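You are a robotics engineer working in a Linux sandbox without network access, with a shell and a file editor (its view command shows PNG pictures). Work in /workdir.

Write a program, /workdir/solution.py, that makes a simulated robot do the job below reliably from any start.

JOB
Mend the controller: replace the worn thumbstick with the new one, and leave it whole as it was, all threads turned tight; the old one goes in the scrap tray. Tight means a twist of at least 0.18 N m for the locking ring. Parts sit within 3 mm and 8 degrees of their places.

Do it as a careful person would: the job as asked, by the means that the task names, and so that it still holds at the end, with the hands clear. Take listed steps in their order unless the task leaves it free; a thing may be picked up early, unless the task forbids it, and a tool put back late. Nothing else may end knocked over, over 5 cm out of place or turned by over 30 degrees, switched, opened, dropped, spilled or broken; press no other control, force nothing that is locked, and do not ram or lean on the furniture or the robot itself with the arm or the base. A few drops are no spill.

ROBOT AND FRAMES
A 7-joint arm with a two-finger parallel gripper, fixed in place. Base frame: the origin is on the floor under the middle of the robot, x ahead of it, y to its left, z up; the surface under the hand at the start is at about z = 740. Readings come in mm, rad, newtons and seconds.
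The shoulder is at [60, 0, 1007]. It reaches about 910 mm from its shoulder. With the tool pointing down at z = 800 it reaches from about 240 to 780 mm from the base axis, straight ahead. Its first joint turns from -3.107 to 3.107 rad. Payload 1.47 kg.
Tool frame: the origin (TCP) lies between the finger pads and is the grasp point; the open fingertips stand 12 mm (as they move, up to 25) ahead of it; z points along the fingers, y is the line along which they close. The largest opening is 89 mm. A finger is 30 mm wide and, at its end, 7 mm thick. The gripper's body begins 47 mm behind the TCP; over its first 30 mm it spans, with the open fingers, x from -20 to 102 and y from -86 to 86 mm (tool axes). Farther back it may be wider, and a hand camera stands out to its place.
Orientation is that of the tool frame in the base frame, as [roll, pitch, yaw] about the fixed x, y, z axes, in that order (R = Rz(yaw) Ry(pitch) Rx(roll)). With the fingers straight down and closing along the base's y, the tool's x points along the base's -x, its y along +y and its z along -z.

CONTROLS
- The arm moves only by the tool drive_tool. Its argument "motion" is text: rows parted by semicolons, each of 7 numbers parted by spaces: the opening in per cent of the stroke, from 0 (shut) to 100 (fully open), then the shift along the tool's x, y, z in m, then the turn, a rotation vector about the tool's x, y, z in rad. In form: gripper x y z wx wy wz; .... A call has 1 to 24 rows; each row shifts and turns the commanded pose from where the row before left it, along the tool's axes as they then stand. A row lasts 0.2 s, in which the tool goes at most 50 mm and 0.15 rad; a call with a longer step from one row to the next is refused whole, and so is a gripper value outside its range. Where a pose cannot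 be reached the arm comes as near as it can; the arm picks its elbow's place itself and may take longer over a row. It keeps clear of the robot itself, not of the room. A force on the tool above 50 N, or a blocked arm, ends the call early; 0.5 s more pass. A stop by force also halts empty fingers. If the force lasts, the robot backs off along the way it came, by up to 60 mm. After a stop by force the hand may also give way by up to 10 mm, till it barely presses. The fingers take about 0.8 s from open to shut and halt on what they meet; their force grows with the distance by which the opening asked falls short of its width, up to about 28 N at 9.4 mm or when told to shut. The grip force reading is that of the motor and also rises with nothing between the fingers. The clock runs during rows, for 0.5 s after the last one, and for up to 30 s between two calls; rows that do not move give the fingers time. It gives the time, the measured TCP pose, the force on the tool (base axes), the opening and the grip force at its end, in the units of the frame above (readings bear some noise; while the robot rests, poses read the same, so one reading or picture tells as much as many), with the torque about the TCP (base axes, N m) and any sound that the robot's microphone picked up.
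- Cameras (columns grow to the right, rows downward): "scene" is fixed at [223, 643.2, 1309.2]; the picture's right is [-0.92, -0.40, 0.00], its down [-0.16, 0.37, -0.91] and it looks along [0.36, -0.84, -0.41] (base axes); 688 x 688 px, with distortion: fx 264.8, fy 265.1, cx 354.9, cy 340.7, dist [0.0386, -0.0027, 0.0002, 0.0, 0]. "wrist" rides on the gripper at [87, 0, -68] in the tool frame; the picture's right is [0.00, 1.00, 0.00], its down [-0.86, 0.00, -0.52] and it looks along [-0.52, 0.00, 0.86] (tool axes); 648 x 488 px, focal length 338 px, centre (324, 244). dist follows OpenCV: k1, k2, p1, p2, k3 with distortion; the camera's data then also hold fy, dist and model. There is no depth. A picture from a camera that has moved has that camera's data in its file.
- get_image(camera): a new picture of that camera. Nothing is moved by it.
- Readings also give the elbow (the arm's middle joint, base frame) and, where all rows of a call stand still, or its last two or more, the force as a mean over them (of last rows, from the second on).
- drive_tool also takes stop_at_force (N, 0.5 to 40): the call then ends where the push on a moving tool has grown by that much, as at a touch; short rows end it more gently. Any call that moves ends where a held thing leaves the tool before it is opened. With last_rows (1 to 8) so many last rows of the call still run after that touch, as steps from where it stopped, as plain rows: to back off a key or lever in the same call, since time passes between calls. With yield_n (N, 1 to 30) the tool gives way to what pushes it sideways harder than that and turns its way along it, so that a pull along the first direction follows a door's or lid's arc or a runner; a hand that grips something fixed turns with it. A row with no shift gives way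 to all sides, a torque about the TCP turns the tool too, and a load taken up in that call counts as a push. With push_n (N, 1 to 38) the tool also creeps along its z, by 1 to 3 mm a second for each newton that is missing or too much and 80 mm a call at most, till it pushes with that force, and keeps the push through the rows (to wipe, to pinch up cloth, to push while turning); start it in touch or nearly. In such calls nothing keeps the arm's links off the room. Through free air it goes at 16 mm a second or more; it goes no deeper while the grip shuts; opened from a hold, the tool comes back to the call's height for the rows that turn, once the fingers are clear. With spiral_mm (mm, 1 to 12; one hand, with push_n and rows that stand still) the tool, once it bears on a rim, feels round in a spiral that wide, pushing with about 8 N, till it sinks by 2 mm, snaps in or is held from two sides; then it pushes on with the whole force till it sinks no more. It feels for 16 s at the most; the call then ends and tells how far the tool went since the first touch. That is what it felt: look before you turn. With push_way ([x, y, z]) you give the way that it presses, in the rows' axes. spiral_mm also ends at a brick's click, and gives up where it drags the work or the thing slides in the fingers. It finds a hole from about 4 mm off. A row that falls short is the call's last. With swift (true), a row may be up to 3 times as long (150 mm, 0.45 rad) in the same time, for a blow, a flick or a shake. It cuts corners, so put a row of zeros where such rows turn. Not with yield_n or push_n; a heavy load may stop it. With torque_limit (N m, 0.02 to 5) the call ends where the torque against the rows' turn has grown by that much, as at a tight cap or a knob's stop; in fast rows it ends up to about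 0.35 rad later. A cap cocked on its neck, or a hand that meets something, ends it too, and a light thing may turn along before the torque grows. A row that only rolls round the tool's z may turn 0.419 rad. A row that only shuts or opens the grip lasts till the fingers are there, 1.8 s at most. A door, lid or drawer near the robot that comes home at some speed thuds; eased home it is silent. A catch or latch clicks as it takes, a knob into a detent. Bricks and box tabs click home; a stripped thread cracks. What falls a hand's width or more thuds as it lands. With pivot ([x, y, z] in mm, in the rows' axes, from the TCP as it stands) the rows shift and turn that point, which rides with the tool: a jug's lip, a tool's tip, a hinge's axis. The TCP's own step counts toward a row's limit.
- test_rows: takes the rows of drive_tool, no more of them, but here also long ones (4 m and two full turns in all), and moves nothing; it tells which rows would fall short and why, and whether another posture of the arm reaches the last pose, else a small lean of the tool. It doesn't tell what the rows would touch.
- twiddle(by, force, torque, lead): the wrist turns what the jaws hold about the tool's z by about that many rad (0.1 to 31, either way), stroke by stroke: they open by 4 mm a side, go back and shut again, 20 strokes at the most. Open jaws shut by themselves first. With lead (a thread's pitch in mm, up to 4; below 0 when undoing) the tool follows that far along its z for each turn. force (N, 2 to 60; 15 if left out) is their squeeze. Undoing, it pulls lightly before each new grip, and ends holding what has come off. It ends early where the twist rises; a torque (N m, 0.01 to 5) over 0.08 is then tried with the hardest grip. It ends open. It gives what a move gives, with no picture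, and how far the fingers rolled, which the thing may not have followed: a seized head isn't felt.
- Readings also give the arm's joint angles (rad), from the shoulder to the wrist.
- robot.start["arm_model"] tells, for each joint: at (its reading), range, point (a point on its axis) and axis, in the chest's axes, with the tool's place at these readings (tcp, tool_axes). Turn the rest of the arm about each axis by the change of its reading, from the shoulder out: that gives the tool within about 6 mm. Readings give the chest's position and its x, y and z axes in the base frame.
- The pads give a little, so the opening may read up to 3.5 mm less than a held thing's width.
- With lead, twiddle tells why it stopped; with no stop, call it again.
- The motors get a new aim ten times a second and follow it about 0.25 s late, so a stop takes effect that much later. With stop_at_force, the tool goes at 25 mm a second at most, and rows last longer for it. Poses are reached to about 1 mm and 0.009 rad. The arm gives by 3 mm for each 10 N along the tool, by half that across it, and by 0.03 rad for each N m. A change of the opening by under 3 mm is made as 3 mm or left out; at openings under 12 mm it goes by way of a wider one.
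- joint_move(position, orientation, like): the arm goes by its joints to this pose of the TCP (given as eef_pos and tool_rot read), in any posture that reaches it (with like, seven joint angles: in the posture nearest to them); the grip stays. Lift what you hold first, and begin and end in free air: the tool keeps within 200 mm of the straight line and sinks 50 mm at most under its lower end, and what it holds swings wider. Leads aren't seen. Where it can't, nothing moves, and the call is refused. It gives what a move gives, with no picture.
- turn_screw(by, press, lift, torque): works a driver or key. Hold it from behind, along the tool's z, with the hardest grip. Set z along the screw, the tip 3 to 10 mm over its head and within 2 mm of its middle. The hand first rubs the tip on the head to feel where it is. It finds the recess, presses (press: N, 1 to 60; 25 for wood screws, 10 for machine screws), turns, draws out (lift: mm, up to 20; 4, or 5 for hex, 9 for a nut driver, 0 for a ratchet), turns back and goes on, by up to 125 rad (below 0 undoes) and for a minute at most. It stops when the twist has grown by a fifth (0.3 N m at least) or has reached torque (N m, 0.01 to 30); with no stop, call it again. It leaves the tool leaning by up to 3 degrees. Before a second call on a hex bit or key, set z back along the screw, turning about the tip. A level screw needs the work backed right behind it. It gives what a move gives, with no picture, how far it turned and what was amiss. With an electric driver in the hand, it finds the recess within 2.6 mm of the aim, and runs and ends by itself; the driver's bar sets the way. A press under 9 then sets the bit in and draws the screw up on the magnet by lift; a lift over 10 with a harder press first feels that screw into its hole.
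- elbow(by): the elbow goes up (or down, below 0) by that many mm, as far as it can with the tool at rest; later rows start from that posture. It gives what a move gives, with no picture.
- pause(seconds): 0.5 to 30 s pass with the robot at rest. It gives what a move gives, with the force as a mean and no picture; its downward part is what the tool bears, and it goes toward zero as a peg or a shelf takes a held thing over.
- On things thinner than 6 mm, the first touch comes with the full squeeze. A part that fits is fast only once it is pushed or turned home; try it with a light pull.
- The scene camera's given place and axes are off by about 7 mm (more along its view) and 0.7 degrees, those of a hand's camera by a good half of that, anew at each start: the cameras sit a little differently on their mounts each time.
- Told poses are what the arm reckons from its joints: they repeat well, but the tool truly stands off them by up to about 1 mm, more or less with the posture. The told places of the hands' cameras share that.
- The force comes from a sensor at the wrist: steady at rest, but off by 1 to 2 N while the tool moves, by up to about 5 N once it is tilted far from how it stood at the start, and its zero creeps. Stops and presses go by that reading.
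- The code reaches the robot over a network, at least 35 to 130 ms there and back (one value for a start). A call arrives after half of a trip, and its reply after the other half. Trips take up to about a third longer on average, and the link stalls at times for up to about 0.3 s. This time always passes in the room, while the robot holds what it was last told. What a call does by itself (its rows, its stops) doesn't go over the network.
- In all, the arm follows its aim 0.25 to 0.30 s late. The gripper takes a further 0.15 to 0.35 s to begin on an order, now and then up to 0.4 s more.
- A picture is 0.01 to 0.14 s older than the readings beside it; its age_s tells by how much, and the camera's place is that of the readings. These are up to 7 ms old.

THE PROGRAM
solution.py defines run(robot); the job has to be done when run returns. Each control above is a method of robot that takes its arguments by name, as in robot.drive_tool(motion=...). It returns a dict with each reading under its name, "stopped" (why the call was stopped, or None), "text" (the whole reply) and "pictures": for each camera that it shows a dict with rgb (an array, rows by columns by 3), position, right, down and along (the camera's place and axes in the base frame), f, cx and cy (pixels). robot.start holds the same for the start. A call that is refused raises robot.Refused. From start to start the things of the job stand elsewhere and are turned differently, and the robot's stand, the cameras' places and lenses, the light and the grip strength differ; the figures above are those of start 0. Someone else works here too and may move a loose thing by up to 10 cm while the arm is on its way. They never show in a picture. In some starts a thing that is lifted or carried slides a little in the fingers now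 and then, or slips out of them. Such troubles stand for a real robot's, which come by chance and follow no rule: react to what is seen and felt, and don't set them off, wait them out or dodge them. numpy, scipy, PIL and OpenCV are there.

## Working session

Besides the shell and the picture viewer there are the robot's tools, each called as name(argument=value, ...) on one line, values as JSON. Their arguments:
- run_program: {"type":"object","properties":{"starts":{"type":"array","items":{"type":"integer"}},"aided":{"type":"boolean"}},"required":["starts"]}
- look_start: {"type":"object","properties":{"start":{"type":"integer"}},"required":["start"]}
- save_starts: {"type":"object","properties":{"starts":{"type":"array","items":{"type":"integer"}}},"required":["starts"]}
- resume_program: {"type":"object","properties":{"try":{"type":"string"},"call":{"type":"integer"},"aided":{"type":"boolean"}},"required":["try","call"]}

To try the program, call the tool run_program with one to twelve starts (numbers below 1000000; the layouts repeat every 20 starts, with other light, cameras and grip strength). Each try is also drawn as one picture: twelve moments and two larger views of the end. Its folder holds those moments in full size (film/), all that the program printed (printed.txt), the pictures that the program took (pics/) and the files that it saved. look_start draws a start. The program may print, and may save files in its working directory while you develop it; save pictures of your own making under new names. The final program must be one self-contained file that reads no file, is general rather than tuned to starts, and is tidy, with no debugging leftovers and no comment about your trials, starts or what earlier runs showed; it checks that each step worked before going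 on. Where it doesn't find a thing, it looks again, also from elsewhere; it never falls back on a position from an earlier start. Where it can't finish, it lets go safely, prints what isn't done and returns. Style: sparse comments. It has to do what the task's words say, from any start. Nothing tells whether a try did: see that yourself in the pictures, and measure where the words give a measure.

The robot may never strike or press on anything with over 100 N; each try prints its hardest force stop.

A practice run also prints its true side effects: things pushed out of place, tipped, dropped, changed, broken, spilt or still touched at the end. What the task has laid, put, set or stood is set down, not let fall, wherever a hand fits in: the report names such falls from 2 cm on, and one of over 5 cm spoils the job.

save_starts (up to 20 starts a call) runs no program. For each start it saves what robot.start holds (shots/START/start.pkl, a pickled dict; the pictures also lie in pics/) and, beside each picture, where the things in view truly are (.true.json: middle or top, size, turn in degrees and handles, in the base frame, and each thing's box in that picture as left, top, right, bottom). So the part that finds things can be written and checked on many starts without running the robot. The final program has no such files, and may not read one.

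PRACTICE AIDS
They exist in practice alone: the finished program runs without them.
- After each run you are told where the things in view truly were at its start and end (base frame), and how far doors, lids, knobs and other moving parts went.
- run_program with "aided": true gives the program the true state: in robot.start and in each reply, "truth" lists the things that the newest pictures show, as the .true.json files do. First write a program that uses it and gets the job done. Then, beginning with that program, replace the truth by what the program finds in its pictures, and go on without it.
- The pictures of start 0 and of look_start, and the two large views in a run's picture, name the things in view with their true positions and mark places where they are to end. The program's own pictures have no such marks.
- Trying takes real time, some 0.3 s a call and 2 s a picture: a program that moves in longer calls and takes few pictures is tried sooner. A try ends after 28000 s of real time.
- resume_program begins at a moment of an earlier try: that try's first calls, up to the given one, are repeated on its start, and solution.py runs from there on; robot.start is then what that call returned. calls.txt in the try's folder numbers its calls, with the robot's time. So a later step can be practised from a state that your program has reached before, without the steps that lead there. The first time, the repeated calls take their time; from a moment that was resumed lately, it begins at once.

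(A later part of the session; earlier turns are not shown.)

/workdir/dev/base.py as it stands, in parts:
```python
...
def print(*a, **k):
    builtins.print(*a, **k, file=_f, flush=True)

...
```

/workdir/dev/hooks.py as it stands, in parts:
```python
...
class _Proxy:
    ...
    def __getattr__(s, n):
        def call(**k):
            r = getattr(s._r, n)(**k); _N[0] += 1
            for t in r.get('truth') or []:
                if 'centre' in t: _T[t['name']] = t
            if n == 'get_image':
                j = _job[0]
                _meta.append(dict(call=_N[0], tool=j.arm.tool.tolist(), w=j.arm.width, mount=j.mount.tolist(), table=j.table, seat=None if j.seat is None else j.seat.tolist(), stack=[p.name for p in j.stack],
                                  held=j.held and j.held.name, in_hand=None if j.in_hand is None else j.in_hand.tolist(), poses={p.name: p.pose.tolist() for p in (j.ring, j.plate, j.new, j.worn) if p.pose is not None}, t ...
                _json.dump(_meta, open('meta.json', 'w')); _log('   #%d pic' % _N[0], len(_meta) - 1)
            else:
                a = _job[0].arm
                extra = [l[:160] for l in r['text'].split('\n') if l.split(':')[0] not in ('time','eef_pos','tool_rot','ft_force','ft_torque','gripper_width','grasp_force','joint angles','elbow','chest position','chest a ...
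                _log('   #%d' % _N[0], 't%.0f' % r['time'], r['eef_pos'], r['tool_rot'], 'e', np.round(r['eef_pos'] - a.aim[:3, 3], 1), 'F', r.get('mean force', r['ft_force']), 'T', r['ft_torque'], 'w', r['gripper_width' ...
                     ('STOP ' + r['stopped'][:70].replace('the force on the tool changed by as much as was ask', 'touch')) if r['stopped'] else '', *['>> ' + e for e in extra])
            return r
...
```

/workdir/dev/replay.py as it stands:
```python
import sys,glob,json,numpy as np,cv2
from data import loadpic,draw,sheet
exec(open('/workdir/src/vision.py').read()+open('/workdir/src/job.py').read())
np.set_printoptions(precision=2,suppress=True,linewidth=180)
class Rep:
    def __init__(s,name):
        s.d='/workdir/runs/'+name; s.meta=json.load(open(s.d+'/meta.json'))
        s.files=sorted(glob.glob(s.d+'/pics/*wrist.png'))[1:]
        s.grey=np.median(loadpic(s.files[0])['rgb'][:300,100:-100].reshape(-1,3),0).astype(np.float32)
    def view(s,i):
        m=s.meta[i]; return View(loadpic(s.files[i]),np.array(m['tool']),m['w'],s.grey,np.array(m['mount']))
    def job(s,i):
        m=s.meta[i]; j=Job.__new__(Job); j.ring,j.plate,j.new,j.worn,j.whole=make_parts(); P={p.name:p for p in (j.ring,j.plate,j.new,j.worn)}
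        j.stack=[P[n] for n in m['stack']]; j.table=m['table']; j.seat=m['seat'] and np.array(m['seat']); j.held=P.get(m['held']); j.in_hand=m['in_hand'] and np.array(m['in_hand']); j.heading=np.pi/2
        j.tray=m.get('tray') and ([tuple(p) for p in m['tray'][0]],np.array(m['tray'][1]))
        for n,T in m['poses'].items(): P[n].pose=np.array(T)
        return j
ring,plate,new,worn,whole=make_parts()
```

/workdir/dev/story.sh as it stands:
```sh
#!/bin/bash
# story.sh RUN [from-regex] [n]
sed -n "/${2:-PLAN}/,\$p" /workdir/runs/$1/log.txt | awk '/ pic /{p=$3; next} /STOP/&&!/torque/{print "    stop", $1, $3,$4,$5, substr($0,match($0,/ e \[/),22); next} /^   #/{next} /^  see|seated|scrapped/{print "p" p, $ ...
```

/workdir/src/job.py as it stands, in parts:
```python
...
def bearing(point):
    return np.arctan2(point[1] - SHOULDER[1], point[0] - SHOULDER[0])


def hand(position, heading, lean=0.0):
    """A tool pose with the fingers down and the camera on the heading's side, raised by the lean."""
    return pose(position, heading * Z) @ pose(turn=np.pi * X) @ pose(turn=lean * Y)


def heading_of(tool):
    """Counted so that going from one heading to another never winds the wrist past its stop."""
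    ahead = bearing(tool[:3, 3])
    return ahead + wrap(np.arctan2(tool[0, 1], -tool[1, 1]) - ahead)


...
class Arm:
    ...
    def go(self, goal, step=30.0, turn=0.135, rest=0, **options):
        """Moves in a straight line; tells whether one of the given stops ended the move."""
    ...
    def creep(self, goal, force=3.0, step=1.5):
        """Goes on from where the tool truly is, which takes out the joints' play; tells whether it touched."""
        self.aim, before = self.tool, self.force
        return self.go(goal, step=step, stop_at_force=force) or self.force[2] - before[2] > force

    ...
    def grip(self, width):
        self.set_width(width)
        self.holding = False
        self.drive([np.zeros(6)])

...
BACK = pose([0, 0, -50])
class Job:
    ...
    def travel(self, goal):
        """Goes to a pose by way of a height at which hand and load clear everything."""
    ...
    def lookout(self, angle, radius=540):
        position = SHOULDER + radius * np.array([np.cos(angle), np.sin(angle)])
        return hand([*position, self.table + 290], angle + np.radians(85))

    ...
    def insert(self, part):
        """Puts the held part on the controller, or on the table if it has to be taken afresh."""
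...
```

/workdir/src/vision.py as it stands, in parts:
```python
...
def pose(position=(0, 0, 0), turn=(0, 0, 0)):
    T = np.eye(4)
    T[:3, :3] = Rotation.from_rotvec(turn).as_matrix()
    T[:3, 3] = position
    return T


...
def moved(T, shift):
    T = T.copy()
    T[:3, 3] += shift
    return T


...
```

```bash
cd /workdir && grep -E '>> ' runs/022_start8/log.txt | sed 's/.*>> //' | cut -c1-170 | sort | uniq -c | sort -rn | head -5; grep -l '>> out of reach' runs/02[0-2]_start*/log.txt; grep -nE '^   #(13[0-9]|14[0-9]) ' runs/022_start8/log.txt | cut -c1-110; python3 - <<'E'
import pickle
s=pickle.load(open('/workdir/shots/0/start.pkl','rb'))
print(s.keys()); print(s['arm_model']); print(s['text'])
E
```

```text
     57 out of reach, approached as far as the arm can: row 3 (row 3: joint 6 at its end (1 is at the shoulder); short by 3.0 mm and 0.0 rad)
     26 out of reach, approached as far as the arm can: row 1 (row 1: joint 6 at its end (1 is at the shoulder); short by 3.0 mm and 0.0 rad)
     24 out of reach, approached as far as the arm can: row 4 (row 4: joint 6 at its end (1 is at the shoulder); short by 3.0 mm and 0.0 rad)
     22 out of reach, approached as far as the arm can: row 2 (row 2: joint 6 at its end (1 is at the shoulder); short by 3.0 mm and 0.0 rad)
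     17 out of reach, approached as far as the arm can: row 5 (row 5: joint 6 at its end (1 is at the shoulder); short by 3.0 mm and 0.0 rad)
runs/022_start8/log.txt
177:   #130 t241 [624.7, 78.4, 816.5] [-3.138, 0.0, -1.998] e [ 0.3 -0.6 -0.1] F [0.0, 0.2, -0.1] T [-0.03, 0.
178:   #131 pic 23
180:   #132 t242 [625.0, 81.4, 798.9] [-3.137, 0.002, -1.99] e [0.1 0.1 0.3] F [-0.2, 0.3, -0.2] T [-0.06, -0.
181:   #133 t245 [625.0, 81.1, 776.9] [-3.137, 0.002, -1.99] e [ 0.1 -0.2  0.3] F [0.0, 0.0, -0.2] T [-0.01, 0
182:   #134 t246 [624.8, 81.4, 765.8] [3.135, -0.002, -1.998] e [-0.1  0.1 -0.8] F [0.1, 0.1, -0.2] T [-0.02, 
183:   #135 pic 24
185:   #136 t249 [624.8, 81.4, 765.9] [3.135, -0.002, -1.998] e [-0.1  0.1 -0.7] F [-0.03, 0.06, -0.26] T [-0.
189:   #137 t250 [625.0, 81.2, 852.2] [3.135, -0.002, -1.998] e [ 0.1 -0.1  0.2] F [-0.2, 0.0, -0.2] T [0.0, -
190:   #138 t255 [407.2, 201.8, 852.8] [-3.142, -1.213, -0.202] e [1.1 1.  0.8] F [-0.3, 0.6, -0.5] T [-0.13, 
191:   #139 t256 [406.5, 202.2, 809.3] [-3.14, -1.212, -0.204] e [0.4 1.4 1. ] F [-0.6, 0.6, -0.3] T [-0.12, 0
192:   #140 pic 25
194:   #141 t257 [407.1, 202.4, 796.4] [-3.142, -1.213, -0.202] e [0.6 1.1 0.8] F [-0.3, 0.6, -0.4] T [-0.12, 
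195:   #142 t261 [407.1, 201.2, 772.8] [3.14, -1.216, -0.196] e [ 0.6 -0.1 12.3] F [-0.8, 0.9, 0.7] T [-0.11, 
196:   #143 t263 [407.1, 201.1, 772.8] [3.138, -1.216, -0.194] e [ 0.  -0.1  0. ] F [-0.41, 0.71, -0.29] T [-0
197:   #144 t264 [360.9, 210.8, 790.4] [-3.142, -1.217, -0.197] e [-0.2  0.4  0.2] F [-0.3, 0.6, -0.2] T [-0.1
198:   #145 pic 26
203:   #146 t266 [360.8, 210.1, 851.9] [3.136, -1.215, -0.192] e [-0.3 -0.3 -0.1] F [-0.4, 0.5, -0.7] T [-0.12
204:   #147 t271 [407.3, 201.2, 852.1] [3.14, -0.004, 1.372] e [-0.2  0.5  0.1] F [-0.1, 0.0, -0.8] T [0.01, 0
205:   #148 t272 [406.6, 201.0, 829.6] [3.138, 0.001, 1.37] e [-0.9  0.3 -0.5] F [0.0, -0.5, -0.1] T [0.06, 0.
206:   #149 pic 27
dict_keys(['stopped', 'text', 'time', 'eef_pos', 'tool_rot', 'ft_force', 'ft_torque', 'gripper_width', 'grasp_force', 'joint angles', 'elbow', 'chest position', 'chest axes', 'pictures', 'arm_model'])
{'at': [-0.52953, 0.01833, -0.06528, 1.87483, 0.00105, 1.24826, 2.54661], 'range': [[-3.05433, 3.05433], [-2.02458, 2.05949], [-3.05433, 3.05433], [-0.05236, 3.15905], [-3.05433, 3.05433], [-1.65806, 3.10669], [-3.05433, 3.05433]], 'point': [[60.0, 0.0, 0.0], [60.0, 0.0, 0.0], [64.6, -2.7, 293.0], [108.1, -32.1, 292.0], [397.5, -228.0, 257.0], [397.5, -228.0, 257.0], [460.4, -270.6, 160.0]], 'axis': [[0.0, 0.0, 1.0], [0.5052, 0.863, 0.0], [0.0157, -0.0092, 0.9998], [0.5604, 0.8282, -0.0012], [0.7854, -0.5318, -0.3167], [0.5606, 0.8281, -0.0003], [0.0, -0.0003, -1.0]], 'slides': [False, False, False, False, False, False, False], 'tcp': [460.4, -270.6, 10.2], 'tool_axes': [[-1.0, 0.0002, 0.0], [0.0003, 1.0, -0.0003], [0.0, -0.0003, -1.0]]}
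time: 0.0
eef_pos: [460.2, -270.4, 1017.2]
tool_rot: [-3.142, 0.0, 3.141]
ft_force: [0.0, 0.0, 0.0]
ft_torque: [0.0, 0.0, 0.0]
gripper_width: 88.8
grasp_force: 0.0
joint angles: [-0.529, 0.017, -0.065, 1.874, 0.002, 1.248, 2.546]
elbow: [108.1, -31.9, 1299.0]
chest position: [-0.0, -0.1, 1007.1]
chest axes: [[1.0, 0.0, 0.0], [0.0, 1.0, 0.0], [0.0, 0.0, 1.0]]
```

```bash
cd /workdir && dev/story.sh 022_start3 'PROVOKED' 26 150; echo; dev/story.sh 022_start7 'PROVOKED' 24 150; echo;  dev/story.sh 022_start0 'PROVOKED' 30 150
```

```text
PROVOKED [628. 89.7 870. ]
!! scrap worn stick Dropped 
PICK worn stick
p14 see worn stick True [0.0, 0.83, 0.39, 0.34] ('[633.2 111.5 749.6] y-79.9 t92.8', 'ERR [ 0.5 -0.3 -0.1] yaw 23.1 tilt 92.8/94')
p15 see worn stick True [0.84] ('[632.3 110.4 747.8] y-97.3 t94.0', 'ERR [-0.2 -1.5 -2.2] yaw 5.7 tilt 94.0/94')
 stop #95 [638.8, 134.4, 773.0] e [ 0.5 -0.2 6. ] F 
p16 see worn stick True [0.84] ('[631.7 110.8 748.2] y-102.7 t94.8', 'ERR [-0.8 -1.1 -2.1] yaw 0.3 tilt 94.8/94')
 stop #103 [637.4, 135.5, 773.3] e [-0.4 0.5 6.3] F 
p17 see worn stick True [0.75, 0.81, 0.82, 0.54, 0.79, 0.3, 0.32] ('[632.6 111.8 749.2] y-110.3 t91.4', 'ERR [ 0. 0. -0.1] yaw -7.3 tilt 91.4/94')
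 stop #111 [638.8, 136.8, 772.9] e [0.3 0.7 5.2] F [-0
p18 see worn stick True [0.78] ('[632.6 111.6 749.3] y-134.6 t90.6', 'ERR [-0. -0.2 0.2] yaw -31.6 tilt 90.6/94')
 stop #119 [638.1, 136.1, 773.1] e [-0.3 0.2 5. ] F 
p19 see worn stick True [0.82] ('[632.3 111. 747.5] y-120.3 t91.1', 'ERR [-0.1 -0.9 -1.8] yaw -17.3 tilt 91.1/94')
 stop #127 [638.8, 134.8, 773.0] e [ 0.2 -0.4 6. ] F 
p20 see worn stick True [0.81] ('[632.2 110.6 747.5] y-113.2 t91.8', 'ERR [-0.3 -1.3 -1.9] yaw -10.2 tilt 91.8/94')
 stop #134 [638.6, 134.0, 772.9] e [ 0.3 -0.8 5.9] F 
p21 see worn stick True [0.79] ('[632.5 111.8 748.8] y-144.4 t90.6', 'ERR [ 0. -0. -0.3] yaw -41.4 tilt 90.6/94')
 stop #142 [639.3, 135.9, 773.0] e [ 0.8 -0.1 5.4] F 
p22 see worn stick True [0.78] ('[632.2 111.8 748.8] y147.2 t89.6', 'ERR [-0.4 0. -0.1] yaw -19.8 tilt 89.6/94')
 stop #150 [638.9, 135.7, 773.0] e [ 0.9 -0.4 5. ] F 
p23 see worn stick True [0.85] ('[632.4 111.1 747.7] y149.4 t89.8', 'ERR [-0. -0.7 -1.2] yaw -17.6 tilt 89.8/94')
 stop #158 [639.4, 135.2, 772.9] e [ 0.9 -0.1 5.9] F 
!! pick worn stick Stuck could not take the worn thumbstick
PICK new stick
p24 see new stick True [1.0] ('[561.2 421.9 742.7] y61.9 t0.8', 'ERR [ 0.1 -1.3 -1.7] yaw -1.1 tilt 0.8/0')
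p25 see new stick True [0.93] ('[561.3 422.2 744.1] y62.2 t0.3', 'ERR [ 0.3 -0.9 -0.3] yaw -0.8 tilt 0.3/0')

PROVOKED [724.5 -71.3 851.7]
!! scrap worn stick Dropped 
PICK worn stick
p15 see worn stick True [0.0, 0.9, 0.9] ('[734.3 9.3 750.4] y166.0 t94.6', 'ERR [-1.1 0.2 0.2] yaw 8.0 tilt 94.6/94')
p16 see worn stick True [0.87] ('[734.6 9.4 749.8] y169.7 t94.7', 'ERR [-0.8 0.3 -0.4] yaw 11.7 tilt 94.7/94')
 stop #97 [758.5, 0.6, 789.7] e [ 0.5 -0.1 12.8] F 
p17 see worn stick True [0.87] ('[734.4 9.8 749.6] y169.9 t95.3', 'ERR [-1. 0.7 -0.7] yaw 11.9 tilt 95.3/94')
 stop #104 [757.9, 1.4, 789.8] e [ 0.2 0.3 12.9] F 
p18 see worn stick True [0.92] ('[735.2 9.1 750.4] y157.5 t94.3', 'ERR [-0.1 -0.1 0.3] yaw -0.5 tilt 94.3/94')
 stop #111 [759.2, -0.1, 789.6] e [ 0.7 -0.4 12. ] F 
p19 see worn stick True [0.95] ('[735.3 9. 749.8] y152.3 t93.0', 'ERR [-0.1 -0.2 -0. ] yaw -5.7 tilt 93.0/94')
 stop #118 [758.6, 0.1, 789.7] e [-0.1 0. 12.2] F 
p20 see worn stick True [0.87] ('[734.4 9.5 749.1] y167.3 t93.5', 'ERR [-1. 0.3 -0.8] yaw 9.3 tilt 93.5/94')
 stop #125 [758.2, 1.0, 789.7] e [ 0.5 0.4 12.8] F 
p21 see worn stick True [0.84] ('[734.3 9.5 749.3] y164.0 t94.0', 'ERR [-1.1 0.3 -0.8] yaw 6.0 tilt 94.0/94')
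 stop #131 [757.6, -0.1, 789.7] e [-0.1 -0.8 12.8] F 
p22 see worn stick True [0.94] ('[735.4 9.2 749.7] y158.3 t93.1', 'ERR [ 0. -0. -0.1] yaw 0.3 tilt 93.1/94')
 stop #138 [758.4, 0.5, 789.7] e [-0.3 0.2 12.2] F 
p23 see worn stick True [0.95] ('[735.5 8.9 749.3] y158.8 t92.9', 'ERR [ 0.1 -0.3 -0.5] yaw 0.8 tilt 92.9/94')
 stop #145 [760.0, -0.4, 789.6] e [ 1.2 -0.3 12.5] F 
p24 see worn stick True [0.83] ('[734.5 9.6 748.7] y169.6 t93.4', 'ERR [-0.8 0.5 -1.2] yaw 11.6 tilt 93.4/94')
 stop #152 [757.7, 0.1, 789.7] e [-0.2 -0.8 12.8] F 
!! pick worn stick Stuck could not take the worn thumbstick
PICK new stick

PROVOKED [441.4 148.6 853. ]
!! park plate Dropped 
PICK plate
p10 see plate True [0.96] ('[455.1 155.4 740.6] y-0.1 t0.3', 'ERR [ 0.1 -0.6 0.6] yaw -0.1 tilt 0.3/0')
p11 see plate True [0.95] ('[455. 155.6 740.6] y0.1 t0.4', 'ERR [ 0.1 -0.3 0.6] yaw 0.1 tilt 0.4/0')
p12 see plate True [0.92] ('[454.9 155.3 740.3] y0.1 t0.7', 'ERR [ 0. -0.6 0.3] yaw 0.1 tilt 0.7/0')
 hold plate [] (([-1.2, 0. , 0.4]), 'ERR [ 0.4 -0.7 0.2] yaw 0.1 tilt 0.7/0')
PARK plate
p13 see_in_hand True [0.96] (([-1.4, -0.2, 0.2]), ([-0. , -0.3]), 'ERR [-0.1 -0.9 0.3] yaw -1.4 tilt 0.6/0')
 stop #86 [414.4, 151.5, 771.7] e [-0.2 0.2 13.1] F 
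p14 see plate True [0.96] ('[414.3 150.7 740.4] y2.3 t0.2', 'ERR [ 0.3 -0.3 0.4] yaw 0.3 tilt 0.2/0')
 = park True
PICK worn stick
p15 see_controller True [0.72] ('[625.2 149.7 770.2] y0.6 t0.0', [587.0, 149.0, 763.0], -89.0)
p15 see worn stick True [0.72] ('[630.2 149.7 770.6] y0.6 t0.0', 'ERR [ 0.2 -0.3 0.2] yaw -0.4 tilt 0.0/0')
p16 see_controller True [0.85] ('[625.3 149.7 770.2] y0.5 t0.0', [587.0, 149.0, 763.0], -89.0)
p16 see worn stick True [0.85] ('[630.3 149.7 770.6] y0.5 t0.0', 'ERR [ 0.3 -0.3 0.2] yaw -0.5 tilt 0.0/0')
 hold worn stick [] (([-0. , -0. , 0.1]), 'ERR [-0.2 -0.3 0.2] yaw -0.5 tilt 0.0/0')
SCRAP worn stick
 stop #104 [624.9, -71.8, 784.9] e [ 0.3 0.3 13.5] F 
p18 is_scrapped True [] [624. -72.]
 = scrap True
PICK new stick
p19 see new stick True [0.99] ('[527.8 259. 743.4] y81.6 t0.5', 'ERR [-0.1 -1.1 -1. ] yaw -0.4 tilt 0.5/0')
p20 see new stick True [0.97] ('[528.3 259.2 744. ] y81.4 t0.5', 'ERR [ 0.4 -0.9 -0.4] yaw -0.6 tilt 0.5/0')
 hold new stick [] (([ 0.1, 0. , -1.2]), 'ERR [-0. -0.6 -0.2] yaw -0.6 tilt 0.5/0')
INSERT new stick
p21 see_in_hand True [0.9] (([-0.4, 0.1, -1.8]), ([1. , 0.2]), 'ERR [-0.4 -1.2 0.4] yaw -0.5 tilt 0.6/0')
p21 see_controller True [0.78] ('[625.2 149.1 770.2] y0.6 t0.0', [587.0, 149.0, 763.0], -89.0)
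PROVOKED [627.5 131.4 852.4]
```

```bash
cd /workdir && export OMP_NUM_THREADS=1 OPENBLAS_NUM_THREADS=1 && cat dev/data.py | head -50 && dev/story.sh 022_start0 'PROVOKED \[627' 22 150 && python3 - <<'E'
import sys; sys.path.insert(0,'dev')
from replay import *
ims=[]
for name,i in (('022_start3',15),('022_start7',16),('022_start0',22),('022_start0',23)):
    r=Rep(name); ims.append(cv2.imread(r.files[i]))
cv2.imwrite('tmp/a.png',np.vstack([np.hstack(ims[:2]),np.hstack(ims[2:])]))
E
```

```text
import sys,glob,json,numpy as np,cv2
sys.path.insert(0,'/workdir/src')
from vision import *
import vision as V
np.set_printoptions(precision=2,suppress=True,linewidth=160)
RUNS=sorted(glob.glob('/workdir/runs/01[456]_start*'))
def loadpic(f):
    p=json.load(open(f[:-4]+'.json')); p['rgb']=cv2.imread(f)[:,:,::-1]; return p
class Run:
    def __init__(s,d):
        s.d=d; s.name=d.split('start')[1]
        s.files=sorted(glob.glob(d+'/pics/*wrist.png'))[1:]
        s.log=json.load(open(d+'/log.json'))
        s.grey=np.median(loadpic(s.files[0])['rgb'][:300].reshape(-1,3),0).astype(np.float32)
        s.mount=np.eye(4)
    def view(s,i):
        e=s.log[i]; T=np.eye(4); T[:3,:3]=Rotation.from_euler('xyz',e['rot']).as_matrix(); T[:3,3]=e['eef']
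        return View(loadpic(s.files[i]),T,e['w'],s.grey,s.mount)
    def truth(s,i,name):
        for j in range(i,-1,-1):
            for t in s.log[j]['truth']:
                if t['name']==name and 'centre' in t:
                    return pose(np.array(t['centre'])-[0,0,t['size'][2]/2],[0,0,np.radians(t['yaw']+90)]),t
def draw(shape,T,view,size=220,scale=3,centre=None):
    pts,n,w=edges(shape,T,view); px=view.project(apply(T,pts))
    c=(view.project(T[:3,3]+T[:3,2]*10) if centre is None else centre).astype(int)-size//2
    M=np.array([[scale,0,-scale*c[0]+(scale-1)/2],[0,scale,-scale*c[1]+(scale-1)/2]],float)
    im=cv2.warpAffine(np.clip(view.image*130,0,255).astype(np.uint8),M,(size*scale,size*scale),flags=cv2.INTER_CUBIC)[:,:,::-1].copy()
    for p in px: cv2.circle(im,tuple(np.round(M@[*p,1]).astype(int).tolist()),1,(0,255,255),-1)
    return im
def sheet(ims,out,cols):
    ims=list(ims)
    while len(ims)%cols: ims.append(ims[0]*0)
    cv2.imwrite(out,np.vstack([np.hstack(ims[i:i+cols]) for i in range(0,len(ims),cols)]))
PROVOKED [627.5 131.4 852.4]
!! insert new stick Dropped 
PICK new stick
p22 see new stick True [0.0, 0.0, 0.34, 0.45, 0.26, 0.41, 0.25, 0.24] ('[636.2 158.4 767.6] y110.6 t92.0', 'ERR [ -5.7 -12. -13.9] yaw 1.6 tilt 92.0/9
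p23 see new stick True [0.11, 0.87, 0.37, 0.67, 0.0, 0.3, 0.0, 0.31] ('[629.9 194.2 750.4] y108.0 t92.0', 'ERR [-13.4 23.6 -31.1] yaw -1.0 tilt 92.0/9
p24 see new stick True [0.5, 0.58, 0.47, 0.59, 0.4, 0.28, 0.6, 0.23] ('[620.5 175.5 770.3] y1.5 t179.4', 'ERR [-23.7 19.5 -25.3] yaw -17.5 tilt 179.4/
p25 see new stick True [0.12, 0.23, 0.17, 0.24, 0.2, 0.28, 0.35, 0.28] ('[629. 156. 787.1] y-173.7 t94.3', 'ERR [-0.6 1.6 5. ] yaw -12.7 tilt 94.3/97'
p26 see new stick True [0.33, 0.19, 0.34, 0.3, 0.57, 0.72, 0.61, 0.61] ('[552.1 174. 787.4] y3.3 t177.6', 'ERR [-92.5 17.9 -8.2] yaw -15.7 tilt 177.6/
p27 see new stick True [0.0, 0.23, 0.2, 0.21, 0.2, 0.34, 0.88, 0.0] ('[652.7 126.9 770.8] y-0.7 t179.5', 'ERR [ 8.6 -29.2 -24.8] yaw -19.7 tilt 179.5/
p28 see new stick True [0.3, 0.26, 0.47, 0.44, 0.07, 0.43, 0.2, 0.31] ('[629.5 152.1 779.8] y132.4 t90.5', 'ERR [-0.1 -1.3 -1.3] yaw 23.4 tilt 90.5/97
p29 see new stick True [0.28, 0.0, 0.23, 0.24, 0.67, 0.48, 0.42, 0.44] ('[617.2 159.7 765.9] y119.8 t92.1', 'ERR [-16. -6.2 -15.6] yaw 10.8 tilt 92.1/
p30 see new stick False [0.07, 0.03, 0.3, 0.0, 0.39, 0.39, 0.25, 0.27] ('[617.2 159.7 765.9] y119.8 t92.1', 'ERR [-16. -6.2 -15.6] yaw 10.8 tilt 92.1/
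HUNT new stick
p33 see new stick True [0.36, 0.0, 0.0, 0.3, 0.27, 0.07, 0.34, 0.43] ('[622. 152.1 765.9] y-45.0 t91.9', 'ERR [-30.3 8.1 -15.6] yaw 26.0 tilt 91.9/97'
!! pick new stick Stuck could not take the new thumbstick
WITHDRAW
cpu 64
```

View /workdir/tmp/a.png

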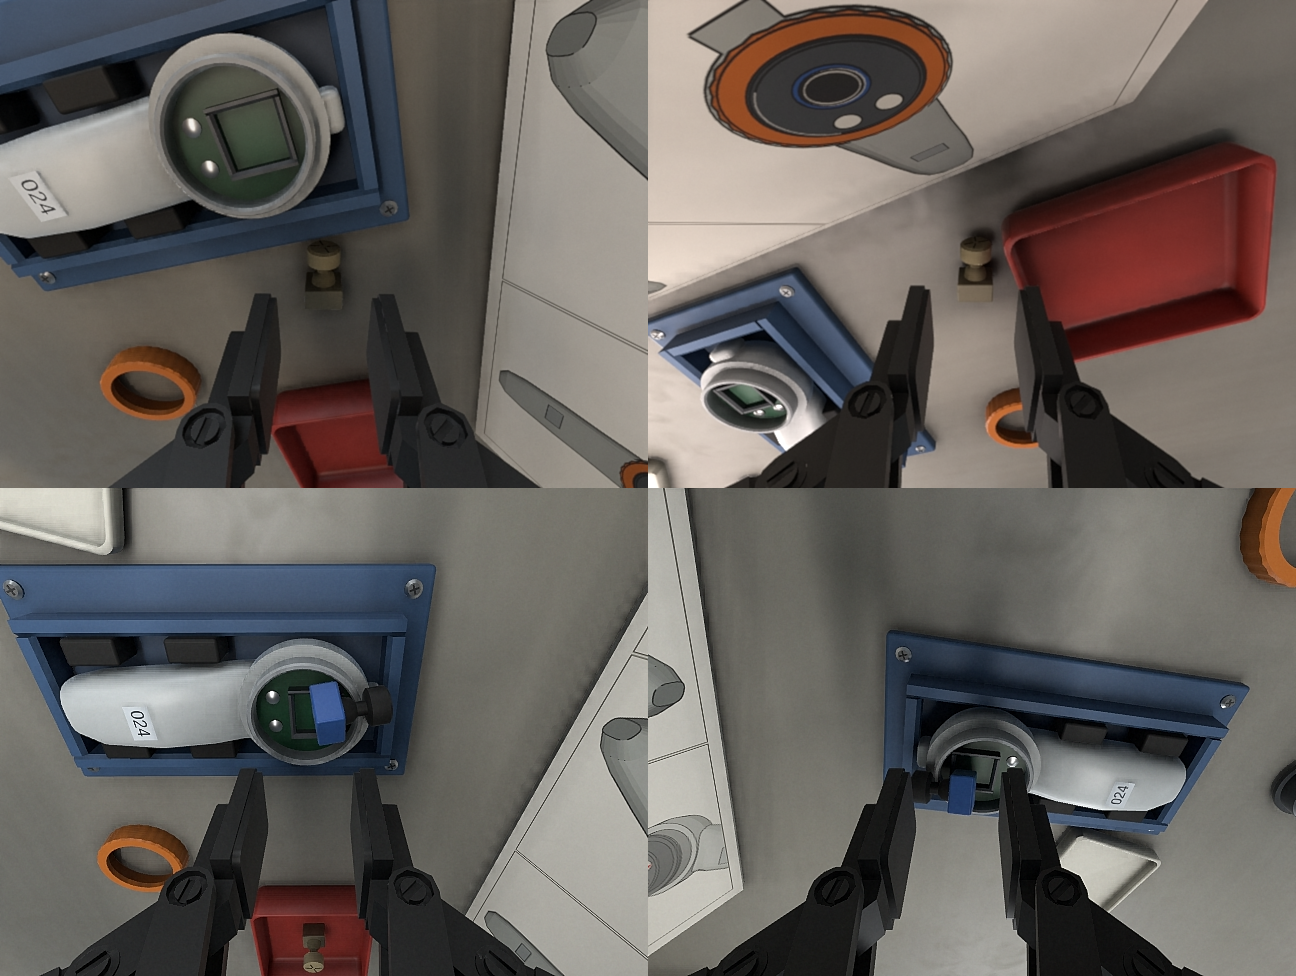

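```bash
cd /workdir && grep -l 'left the tool' runs/*/log.txt runs/*/printed.txt runs/*/log.json 2>/dev/null; grep -B4 -A3 'left the tool' runs/020_start25/log.txt | cut -c1-200; for f in runs/01[4-9]_start*/printed.txt; do grep -H -B2 -A1 'left the tool' $f | cut -c1-220; done | head -20; grep -H 'Dropped' runs/01[7-9]*/log.txt runs/02[01]*/log.txt | cut -c1-100
```

```text
runs/015_start9/log.txt
runs/016_start25/log.txt
runs/020_start25/log.txt
runs/022_start6/log.txt
  see new thumbstick True [0.99] ('[601.4 293.8 743. ] y39.1 t0.8', 'ERR [ 0.6 -1.4 -1.4] yaw 0.1 tilt 0.8/0')
   #104 t197 [601.0, 292.8, 780.0] [-3.135, 0.0, 2.258] e [-0.5 -0.7  0.3] F [-0.24, 0.03, 0.89] T [-0.04, -0.06, -0.01] w 15.3 
INSERT new thumbstick
   #105 t198 [600.9, 293.3, 852.3] [-3.138, 0.0, 2.259] e [-0.6 -0.2  0. ] F [-0.3, 0.3, -0.6] T [-0.05, -0.05, -0.01] w 15.3 
   #106 t200 [669.7, 137.1, 854.3] [-3.138, 0.002, 1.665] e [-9.7 22.9 -0. ] F [-0.4, -0.1, -0.3] T [0.03, -0.06, -0.01] w 0.0 STOP stopped in row 7: the held thing left the tool; the commanded pose i
!! insert new thumbstick Dropped 
PICK new thumbstick
   #107 t201 [669.7, 138.0, 852.1] [-3.14, 0.002, 1.581] e [ 0.   0.5 -0.2] F [-0.1, 0.2, -0.6] T [-0.04, -0.02, -0.01] w 32.1 
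runs/020_start25/log.txt:!! insert new thumbstick Dropped 
```

```bash
cd /workdir && for r in 015_start9 016_start25; do echo == $r; grep -B4 -A2 'left the tool' runs/$r/log.txt | cut -c1-200; done; echo == 022_6; grep -B6 -A3 'left the tool' runs/022_start6/log.txt | cut -c1-200; dev/story.sh 020_start25 'Dropped' 5
```

```text
== 015_start9
HELD grasped worn thumbstick [ 0.3  0.2 28.9] -91.0 1 w 15.6 None
go t 125.3 [629.0, 98.6, 844.8] [3.14, 0.0, 1.567] F [-0.1, 0.3, -0.1] T [-0.04, -0.01, 0.0] w 15.6 gf 27.6 
  | new t 569 348 759 -57 0  | face  495 -149 749 -92 0  | locki 495 -31 746 -33 0  | worn  629 99 816 -91 1  | contr 587 99 763 -90 0
HELD lifted worn thumbstick [ 0.4 -0.  28.8] -91.0 1 w 15.6 None
go t 127.4 [625.3, -80.9, 844.3] [3.14, -0.002, 1.569] F [-0.1, 0.4, 0.0] T [-0.06, 0.0, 0.0] w 0.0 gf 22.5 stopped in row 8: the held thing left the tool; the commanded pose is now the measured one
  | new t 569 348 759 -57 0  | face  495 -149 749 -92 0  | locki 495 -31 746 -33 0  | worn  630 -5 755 -95 0  | contr 587 99 763 -90 0
HELD carried worn thumbstick [75.7  4.4 89.5] -95.0 0 w 0.0 None
== 016_start25
HELD grasped worn thumbstick [ 0.3 -0.3 29.6] -89.0 1 w 15.6 None
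go t 134.2 [679.8, 149.7, 844.2] [-3.14, 0.0, 1.571] F [0.1, 0.0, -0.3] T [0.0, 0.03, -0.01] w 15.6 gf 22.1 
  | new t 601 295 759 -51 0  | face  546 -99 749 -89 0  | locki 545 20 746 -33 0  | worn  680 150 815 -89 1  | contr 636 149 763 -89 0
HELD lifted worn thumbstick [ 0.3  0.2 29.2] -89.0 1 w 15.6 None
go t 136.2 [676.7, 19.6, 844.2] [-3.14, -0.002, 1.571] F [0.1, 0.3, -0.3] T [-0.03, 0.03, -0.02] w 0.0 gf 17.9 stopped in row 6: the held thing left the tool; the commanded pose is now the measured on
  | new t 601 295 759 -51 0  | face  546 -99 749 -89 0  | locki 545 20 746 -33 0  | worn  679 71 755 -83 0  | contr 636 149 763 -89 0
HELD carried worn thumbstick [51.2  2.5 89.3] -83.0 0 w 0.0 None
== 022_6
   #125 pic 22
  see face plate True [0.92] ('[493.  336.7 740. ] y2.7 t0.4', 'ERR [-1.  -0.3 -0. ] yaw 0.7 tilt 0.4/0')
   #126 t224 [493.4, 336.6, 772.0] [-3.138, 0.002, 1.62] e [ 0.2 -0.1  0.4] F [-0.1, -0.12, -0.14] T [0.03, -0.02, 0.0] w 42.4 
  hold face plate  [] (array([ 0. , -0. ,  1.1]), 'ERR [-0.7 -0.4 -0.2] yaw 0.7 tilt 0.4/0')
INSERT face plate
   #127 t225 [493.4, 337.0, 851.7] [-3.136, 0.002, 1.62] e [ 0.2  0.3 -0.1] F [0.1, -0.3, -0.5] T [0.04, 0.02, -0.01] w 42.4 
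   #128 t227 [574.3, 232.9, 853.8] [-3.138, 0.0, 1.599] e [-50.4  67.8   0. ] F [0.0, 0.1, -0.4] T [0.0, 0.0, 0.0] w 9.7 STOP stopped in row 5: the held thing left the tool; the commanded pose is 
PROVOKED [574.3 232.9 853.8]
!! insert face plate Dropped 
PICK face plate
!! insert new stick Dropped 
PICK new stick
p19 see new stick True [0.0, 0.79, 0.38, 0.29, 0.67, 0.26, 0.28, 0.79] ('[718.3 235.1 750.1] y44.9 t92.5', 'ERR [0. 0.3 0.4] yaw -31.1 tilt 92.5/94')
p20 see new stick True [0.94] ('[719.2 234.2 748.5] y11.4 t93.9', 'ERR [ 1. -0.3 -1.5] yaw 25.4 tilt 93.9/94')
p21 see new stick True [0.75, 0.74, 0.74, 0.0] ('[719.8 234.1 748.6] y-6.1 t94.2', 'ERR [ 1.7 -0.4 -1.5] yaw 7.9 tilt 94.2/94')
```

```bash
cd /workdir && sed -i "s/'w', r\['gripper_width'\], \*\[f'{x}/'w', r['gripper_width'], 'q', np.round(r['joint angles'], 1), *[f'{x}/" dev/hooks.py && cat > tmp/e1.py <<'E'

def run(robot):
    np.set_printoptions(precision=2, suppress=True)
    job = Job(robot); arm = job.arm
    print(robot.start['joint angles'], robot.start['eef_pos'], robot.start['elbow'])
    arm.opening = 36
    job.travel(job.lookout(bearing(arm.tool[:3, 3]), 430))
    r = robot.pause(seconds=0.5); print(r['joint angles'], r['eef_pos'])
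    goal = arm.aim; ahead = bearing(goal[:3, 3])
    try:
        r = robot.joint_move(position=goal[:3, 3].tolist(), orientation=Rotation.from_matrix(goal[:3, :3]).as_euler('xyz').tolist(),
                like=[float(ahead), 0.3, 0.0, 1.5, 0.0, 1.2, float(ahead - heading_of(goal))])
        print(r['text'][:600])
    except robot.Refused as e: print('refused', e)
E
cat src/vision.py src/job.py tmp/e1.py > solution.py
```

```text
(no output)
```

resume_program(try="022_start8", call=147)

```text
start 8: the program ran to its end; ended at 280 s after 3 calls; force stops 0; side effects: none; picture: runs/024_start8/film.png
truly, at the start (base frame, mm): new thumbstick middle [606.0, 402.0, 759.0], turned -110.0 degrees; face plate middle [625.0, 200.0, 784.0], turned -90.0 degrees; locking ring middle [625.0, 200.0, 777.0], turned -90.0 degrees; worn thumbstick middle [630.0, 200.0, 785.0], turned -90.0 degrees; scrap tray top [625.0, -20.0, 744.0], turned -90.0 degrees; scrap tray middle [625.0, -20.0, 752.0], turned -90.0 degrees
truly, at the end (base frame, mm): new thumbstick middle [407.0, 202.0, 755.0], turned -101.0 degrees; face plate middle [516.0, 75.0, 749.0], turned -87.0 degrees; locking ring middle [494.0, 336.0, 746.0], turned -41.0 degrees; worn thumbstick middle [625.0, -20.0, 759.0], turned -89.0 degrees; scrap tray top [625.0, -20.0, 744.0], turned -90.0 degrees; controller body middle [586.0, 199.0, 763.0], turned -89.0 degrees; spares tray middle [606.0, 402.0, 746.0], turned -116.0 degrees; leaflet middle [793.0, 269.0, 873.0], turned -96.0 degrees; scrap tray middle [625.0, -20.0, 752.0], turned -90.0 degrees
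[0.836, 0.424, -0.407, 1.862, -2.929, -0.892, 2.096] [407.4, 201.4, 852.0] [186.0, 108.0, 1254.0]
[0.766, 0.382, -0.34, 1.384, -3.019, -1.396, 1.564] [430.5, 216.3, 1030.0]
time: 279.6
eef_pos: [431.4, 216.1, 1029.9]
tool_rot: [-3.14, 0.0, 2.013]
ft_force: [0.1, 0.0, -0.4]
ft_torque: [-0.01, 0.03, 0.0]
gripper_width: 31.9
grasp_force: 0.0
joint angles: [0.656, -0.164, -0.119, 2.037, -0.021, 1.271, -1.468]
elbow: [67.0, -3.0, 1305.1]
chest position: [0.0, -0.0, 1007.0]
chest axes: [[1.0, 0.0, 0.0], [0.0, 1.0, 0.0], [0.0, 0.0, 1.0]]
```

```bash
cd /workdir && dev/story.sh 022_start10 'PROVOKED' 12 150; grep -n -A8 PROVOKED runs/022_start10/log.txt | cut -c1-100 | head -24
```

```text
PROVOKED [624.2 63.1 853.4]
!! insert ring Dropped 
PICK ring
p28 see ring True [0.0, 0.95, 0.95, 0.37, 0.39] ('[567.7 18.9 756.9] y0.8 t170.7', 'ERR [-0.2 -1.1 0.7] yaw 0.0 tilt 170.7/171')
p29 see ring True [0.9] ('[568.1 18.8 757.7] y2.0 t170.0', 'ERR [ 0.1 -1.1 1.6] yaw 0.0 tilt 170.0/171')
p30 see ring True [0.84] ('[568.1 19.6 758.9] y7.0 t170.1', 'ERR [ 0.1 -0.4 2.8] yaw 0.0 tilt 170.1/171')
 hold ring [] (([ 0.5, -0. , -0.1]), 'ERR [-0. -0.4 1.8] yaw 0.0 tilt 170.1/171')
INSERT ring
PARK ring
p31 see_in_hand True [0.99] (([ 0.4, 0.2, -0.2]), ([10.1, -0.4]), 'ERR [ 0.2 -2.3 0.7] yaw 0.0 tilt 100.3/101')
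 stop #166 [519.3, 214.1, 775.7] e [-0.3 0. 13.9] F 
p32 see ring True [0.34, 0.91, 0.7, 0.86, 0.36] ('[538.9 261. 751.1] y3.6 t179.1', 'ERR [ 0.9 0.1 -1.1] yaw 0.0 tilt 179.1/180')
207:PROVOKED [624.2  63.1 853.4]
208-!! insert locking ring Dropped 
209-PICK locking ring
210-   #149 t248 [624.2, 63.0, 852.3] [3.14, -0.002, 1.578] e [-0.   0.2  0. ] F [-0.4, 0.5, -0.2] T
211-   #150 t249 [624.4, 63.1, 814.8] [-3.142, -0.002, 1.578] e [0.2 0.3 0. ] F [0.2, 0.2, -0.1] T [
212-   #151 pic 28
213-  see locking ring True [0.0, 0.95, 0.95, 0.37, 0.39] ('[567.7  18.9 756.9] y0.8 t170.7', 'ERR [
214-   #152 t251 [624.3, 62.7, 851.7] [3.14, -0.002, 1.578] e [ 0.1 -0.1 -0.6] F [-0.4, 0.1, -0.7] T
215-   #153 t252 [567.2, 20.0, 852.9] [3.138, -0.004, 1.579] e [-0.6  0.2  0.6] F [-0.5, 0.5, -0.7] 
```

```bash
cd /workdir && sed -n '216,238p' runs/022_start10/log.txt | cut -c1-130; python3 - <<'E'
import json,numpy as np
m=json.load(open('/workdir/runs/022_start10/meta.json'))[31]
print(m['table'],m['stack'],{k:np.round(np.array(v)[:3,3]) for k,v in m['poses'].items()},np.round(m['in_hand'],2))
E
```

```text
   #154 t253 [568.4, 19.6, 820.9] [3.14, -0.002, 1.578] e [ 0.6 -0.2  0.5] F [-0.3, 0.3, 0.1] T [-0.05, -0.05, 0.02] w 72.5 
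   #155 pic 29
  see locking ring True [0.9] ('[568.1  18.8 757.7] y2.0 t170.0', 'ERR [ 0.1 -1.1  1.6] yaw 0.0 tilt 170.0/171')
   #156 t254 [568.5, 19.5, 803.1] [3.142, -0.002, 1.578] e [ 0.4 -0.2 -0.2] F [-0.5, 0.4, -0.2] T [-0.07, -0.07, 0.01] w 72.5 
   #157 t257 [567.8, 19.5, 781.5] [3.142, -0.002, 1.578] e [-0.3 -0.2  0.2] F [-0.2, 0.0, -0.1] T [0.01, -0.03, 0.02] w 72.5 stop_
   #158 t258 [568.3, 20.3, 771.6] [3.141, 0.007, 1.588] e [0.2 0.6 0.3] F [-0.1, 0.1, 0.3] T [0.0, -0.03, 0.02] w 72.5 stop_at_for
   #159 pic 30
  see locking ring True [0.84] ('[568.1  19.6 758.9] y7.0 t170.1', 'ERR [ 0.1 -0.4  2.8] yaw 0.0 tilt 170.1/171')
   #160 t260 [568.0, 20.2, 771.4] [3.142, 0.005, 1.588] e [-0.1  0.5  0.1] F [-0.14, 0.22, 0.02] T [-0.01, 0.0, 0.02] w 56.6 
  hold locking ring  [] (array([ 0.5, -0. , -0.1]), 'ERR [-0.  -0.4  1.8] yaw 0.0 tilt 170.1/171')
INSERT locking ring
PARK locking ring
   #161 t262 [568.2, 20.5, 853.3] [-3.14, 0.005, 1.586] e [0.1 0.8 1. ] F [-0.3, 0.3, -0.1] T [-0.05, -0.05, 0.01] w 56.6 
   #162 t265 [519.1, 214.5, 851.3] [-3.14, -1.213, 1.16] e [-0.7  0.6 -1. ] F [-0.7, 0.0, -0.3] T [0.07, -0.05, 0.03] w 56.6 
   #163 t266 [519.0, 214.7, 808.8] [3.141, -1.213, 1.162] e [-0.8  0.8 -0.9] F [-0.5, 0.2, -0.6] T [0.08, -0.04, 0.05] w 56.6 
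   #164 pic 31
  see_in_hand True [0.99] (array([ 0.4,  0.2, -0.2]), array([10.1, -0.4]), 'ERR [ 0.2 -2.3  0.7] yaw 0.0 tilt 100.3/101')
   #165 t267 [519.1, 214.6, 796.8] [3.14, -1.213, 1.164] e [-0.5  0.6 -0. ] F [-0.5, -0.3, 0.0] T [0.04, -0.01, 0.07] w 56.6 
   #166 t271 [519.3, 214.1, 775.7] [-3.14, -1.22, 1.162] e [-0.3  0.  13.9] F [-0.8, -0.1, 0.4] T [0.06, -0.05, 0.0] w 56.6 stop_a
   #167 t272 [519.3, 214.1, 775.6] [-3.14, -1.22, 1.162] e [ 0.   0.  -0.1] F [-0.48, -0.03, -0.15] T [0.05, -0.02, 0.04] w 70.6 
   #168 t273 [500.2, 171.3, 792.8] [-3.14, -1.22, 1.162] e [-0.5  0.3 -0.1] F [-0.5, -0.2, -0.5] T [0.1, -0.05, 0.06] w 70.6 
   #169 pic 32
  see locking ring True [0.34, 0.91, 0.7, 0.86, 0.36] ('[538.9 261.  751.1] y3.6 t179.1', 'ERR [ 0.9  0.1 -1.1] yaw 0.0 tilt 179.1
740.3 ['new thumbstick', 'face plate'] {'locking ring': array([568.,  20., 759.]), 'face plate': array([626., 100., 775.]), 'new thumbstick': array([630.,  99., 771.]), 'worn thumbstick': array([ 626., -122.,  745.])} [[ 0.1  -0.98  0.18 -0.57]
 [ 0.99  0.11  0.   -0.  ]
 [-0.02  0.18  0.98 12.49]
 [ 0.    0.    0.    1.  ]]
```

```bash
cd /workdir && cat > tmp/e1.py <<'E'

def run(robot):
    np.set_printoptions(precision=1, suppress=True)
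    job = Job(robot); arm = job.arm; job.table = 740.3
    arm.opening = 0
    def show(tag, name='locking ring'):
        r = robot.get_image(camera='wrist'); t = [t for t in r['truth'] if t['name'] == name and 'centre' in t]
        q = robot.pause(seconds=0.5)
        print(tag, arm.tool[:3, 3], q['mean force'], q['ft_torque'], q['gripper_width'], np.array(q['joint angles'])[4:6], t and (t[0]['centre'], t[0]['tilt']))
    spot = np.array([440., 260, job.table]); ahead = bearing(spot)
    def tool(lean, h): return hand(spot + h * Z, ahead, lean) @ pose(-Z * 18.3)
    job.travel(tool(-0.45, 40)); show('hover')
    print(arm.creep(tool(-0.45, 2), 7)); show('pressed')
    job.travel(tool(1.22, 45)); show('leaned')
    print(arm.creep(tool(1.22, 15), 7)); show('touch')
    back = -np.array([np.cos(ahead), np.sin(ahead), 0])
    start = arm.aim
    for k in (1, 2, 3):
        arm.go(moved(start, 6 * k * back - Z * (0.5 + 28 - np.sqrt(28 ** 2 - (6 * k) ** 2))), step=2); show('trip')
    arm.grip(arm.width + 14); arm.go(arm.aim @ BACK, step=15); show('end')
E
cat src/vision.py src/job.py tmp/e1.py > solution.py
```

```text
(no output)
```

resume_program(try="022_start10", call=161, aided=true)

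```text
start 10: the program ran to its end; ended at 296 s after 28 calls; force stops 0; side effects: none; picture: runs/025_start10/film.png
truly, at the start (base frame, mm): new thumbstick middle [617.0, 335.0, 759.0], turned -74.0 degrees; face plate middle [625.0, 100.0, 784.0], turned -90.0 degrees; locking ring middle [625.0, 100.0, 777.0], turned -90.0 degrees; worn thumbstick middle [630.0, 100.0, 785.0], turned -90.0 degrees; scrap tray top [625.0, -120.0, 744.0], turned -90.0 degrees; spares tray middle [617.0, 335.0, 746.0], turned -80.0 degrees
truly, at the end (base frame, mm): new thumbstick middle [630.0, 101.0, 785.0], turned -89.0 degrees; face plate middle [625.0, 101.0, 784.0], turned -89.0 degrees; locking ring middle [412.0, 238.0, 746.0], turned -2.0 degrees; worn thumbstick middle [626.0, -120.0, 759.0], turned -90.0 degrees; scrap tray top [625.0, -120.0, 744.0], turned -90.0 degrees; controller body middle [587.0, 100.0, 763.0], turned -89.0 degrees; spares tray middle [617.0, 335.0, 746.0], turned -80.0 degrees; scrap tray middle [625.0, -120.0, 752.0], turned -90.0 degrees
hover [448.2 265.8 795.7] [-0.39, 0.09, -0.15] [-0.02, -0.07, 0.05] 56.6 [0.  1.3] ([440.0, 261.0, 777.0], 164)
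True
pressed [446.3 264.1 766.3] [-0.31, 0.37, 0.31] [-0.03, -0.05, 0.05] 56.6 [0.  1.2] ([438.0, 259.0, 748.0], 177)
leaned [426.2 249.7 792. ] [-0.26, 0.32, -0.42] [0.07, -0.03, 0.06] 56.6 [ 0.1 -1.7] ([442.0, 261.0, 785.0], 87)
True
touch [425.3 250.5 775.2] [-0.44, 0.42, 0.3] [0.05, 0.01, 0.05] 56.6 [ 0.2 -1.6] ([441.0, 262.0, 768.0], 88)
trip [421.6 247.8 775.5] [0.91, 1.21, 2.36] [0.1, -0.08, 0.01] 56.6 [ 0.2 -1.6] ([437.0, 259.0, 768.0], 88)
trip [416.1 243.8 775.1] [-0.17, 1.03, 6.31] [0.17, -0.12, 0.06] 56.6 [ 0.2 -1.7] ([432.0, 255.0, 769.0], 78)
trip [411.5 239.9 773. ] [-1.11, -0.15, 9.87] [0.16, -0.13, 0.02] 56.6 [ 0.3 -1.7] ([427.0, 251.0, 768.0], 65)
end [372.1 213.5 786.4] [-0.19, 0.47, -0.41] [0.07, -0.03, 0.04] 71.4 [ 0.4 -1.7] ([412.0, 238.0, 746.0], 0)
```

```bash
cd /workdir && python3 - <<'E'
import pickle,numpy as np
from scipy.spatial.transform import Rotation as R
from scipy.optimize import least_squares
m=pickle.load(open('shots/0/start.pkl','rb'))['arm_model']
def fk(q):
    T=np.eye(4); T[:3,:3]=np.array(m['tool_axes']).T; T[:3,3]=m['tcp']
    for i in range(6,-1,-1):
        A=np.eye(4); A[:3,:3]=R.from_rotvec(np.array(m['axis'][i])*(q[i]-m['at'][i])).as_matrix(); p=np.array(m['point'][i]); A[:3,3]=p-A[:3,:3]@p; T=A@T
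    T[2,3]+=1007; return T
for z in (775,852):
  for lean in (1.0,1.1,1.22):
    out=[]
    for r in (360,400,440,480,520,560,600):
        def res(x):
            T=fk([0,x[0],0,x[1],0,x[2],0]); return [T[0,3]-60-r,T[2,3]-z,300*(np.arctan2(T[0,2],-T[2,2])-lean)]
        s=least_squares(res,[0.6,0.7,-1.0]); out.append('%d: %s'%(r,np.round(s.x,2)))
    print(z,lean,*out)
E
```

```text
775 1.0 360: [ 0.83  2.95 -1.63] 400: [ 0.75  2.86 -1.47] 440: [ 0.72  2.76 -1.34] 480: [ 0.71  2.65 -1.22] 520: [ 0.72  2.54 -1.11] 560: [ 0.74  2.41 -1.01] 600: [ 0.78  2.27 -0.91]
775 1.1 360: [ 0.97  2.88 -1.81] 400: [ 0.89  2.81 -1.66] 440: [ 0.84  2.72 -1.52] 480: [ 0.82  2.62 -1.39] 520: [ 0.81  2.5  -1.28] 560: [ 0.83  2.38 -1.17] 600: [ 0.86  2.25 -1.06]
775 1.22 360: [ 1.12  2.8  -2.  ] 400: [ 1.03  2.73 -1.84] 440: [ 0.97  2.65 -1.7 ] 480: [ 0.94  2.55 -1.57] 520: [ 0.93  2.44 -1.45] 560: [ 0.94  2.33 -1.34] 600: [ 0.96  2.2  -1.24]
852 1.0 360: [ 0.3   3.14 -1.29] 400: [ 0.29  3.02 -1.18] 440: [ 0.32  2.9  -1.08] 480: [ 0.36  2.78 -0.99] 520: [ 0.4   2.65 -0.91] 560: [ 0.46  2.51 -0.83] 600: [ 0.52  2.37 -0.75]
852 1.1 360: [ 0.51  3.09 -1.56] 400: [ 0.46  2.99 -1.41] 440: [ 0.45  2.88 -1.29] 480: [ 0.47  2.76 -1.19] 520: [ 0.5   2.64 -1.1 ] 560: [ 0.55  2.5  -1.01] 600: [ 0.6   2.36 -0.92]
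852 1.22 360: [ 0.73  3.02 -1.83] 400: [ 0.65  2.93 -1.66] 440: [ 0.62  2.83 -1.53] 480: [ 0.61  2.72 -1.41] 520: [ 0.63  2.6  -1.31] 560: [ 0.66  2.47 -1.21] 600: [ 0.7   2.34 -1.11]
```

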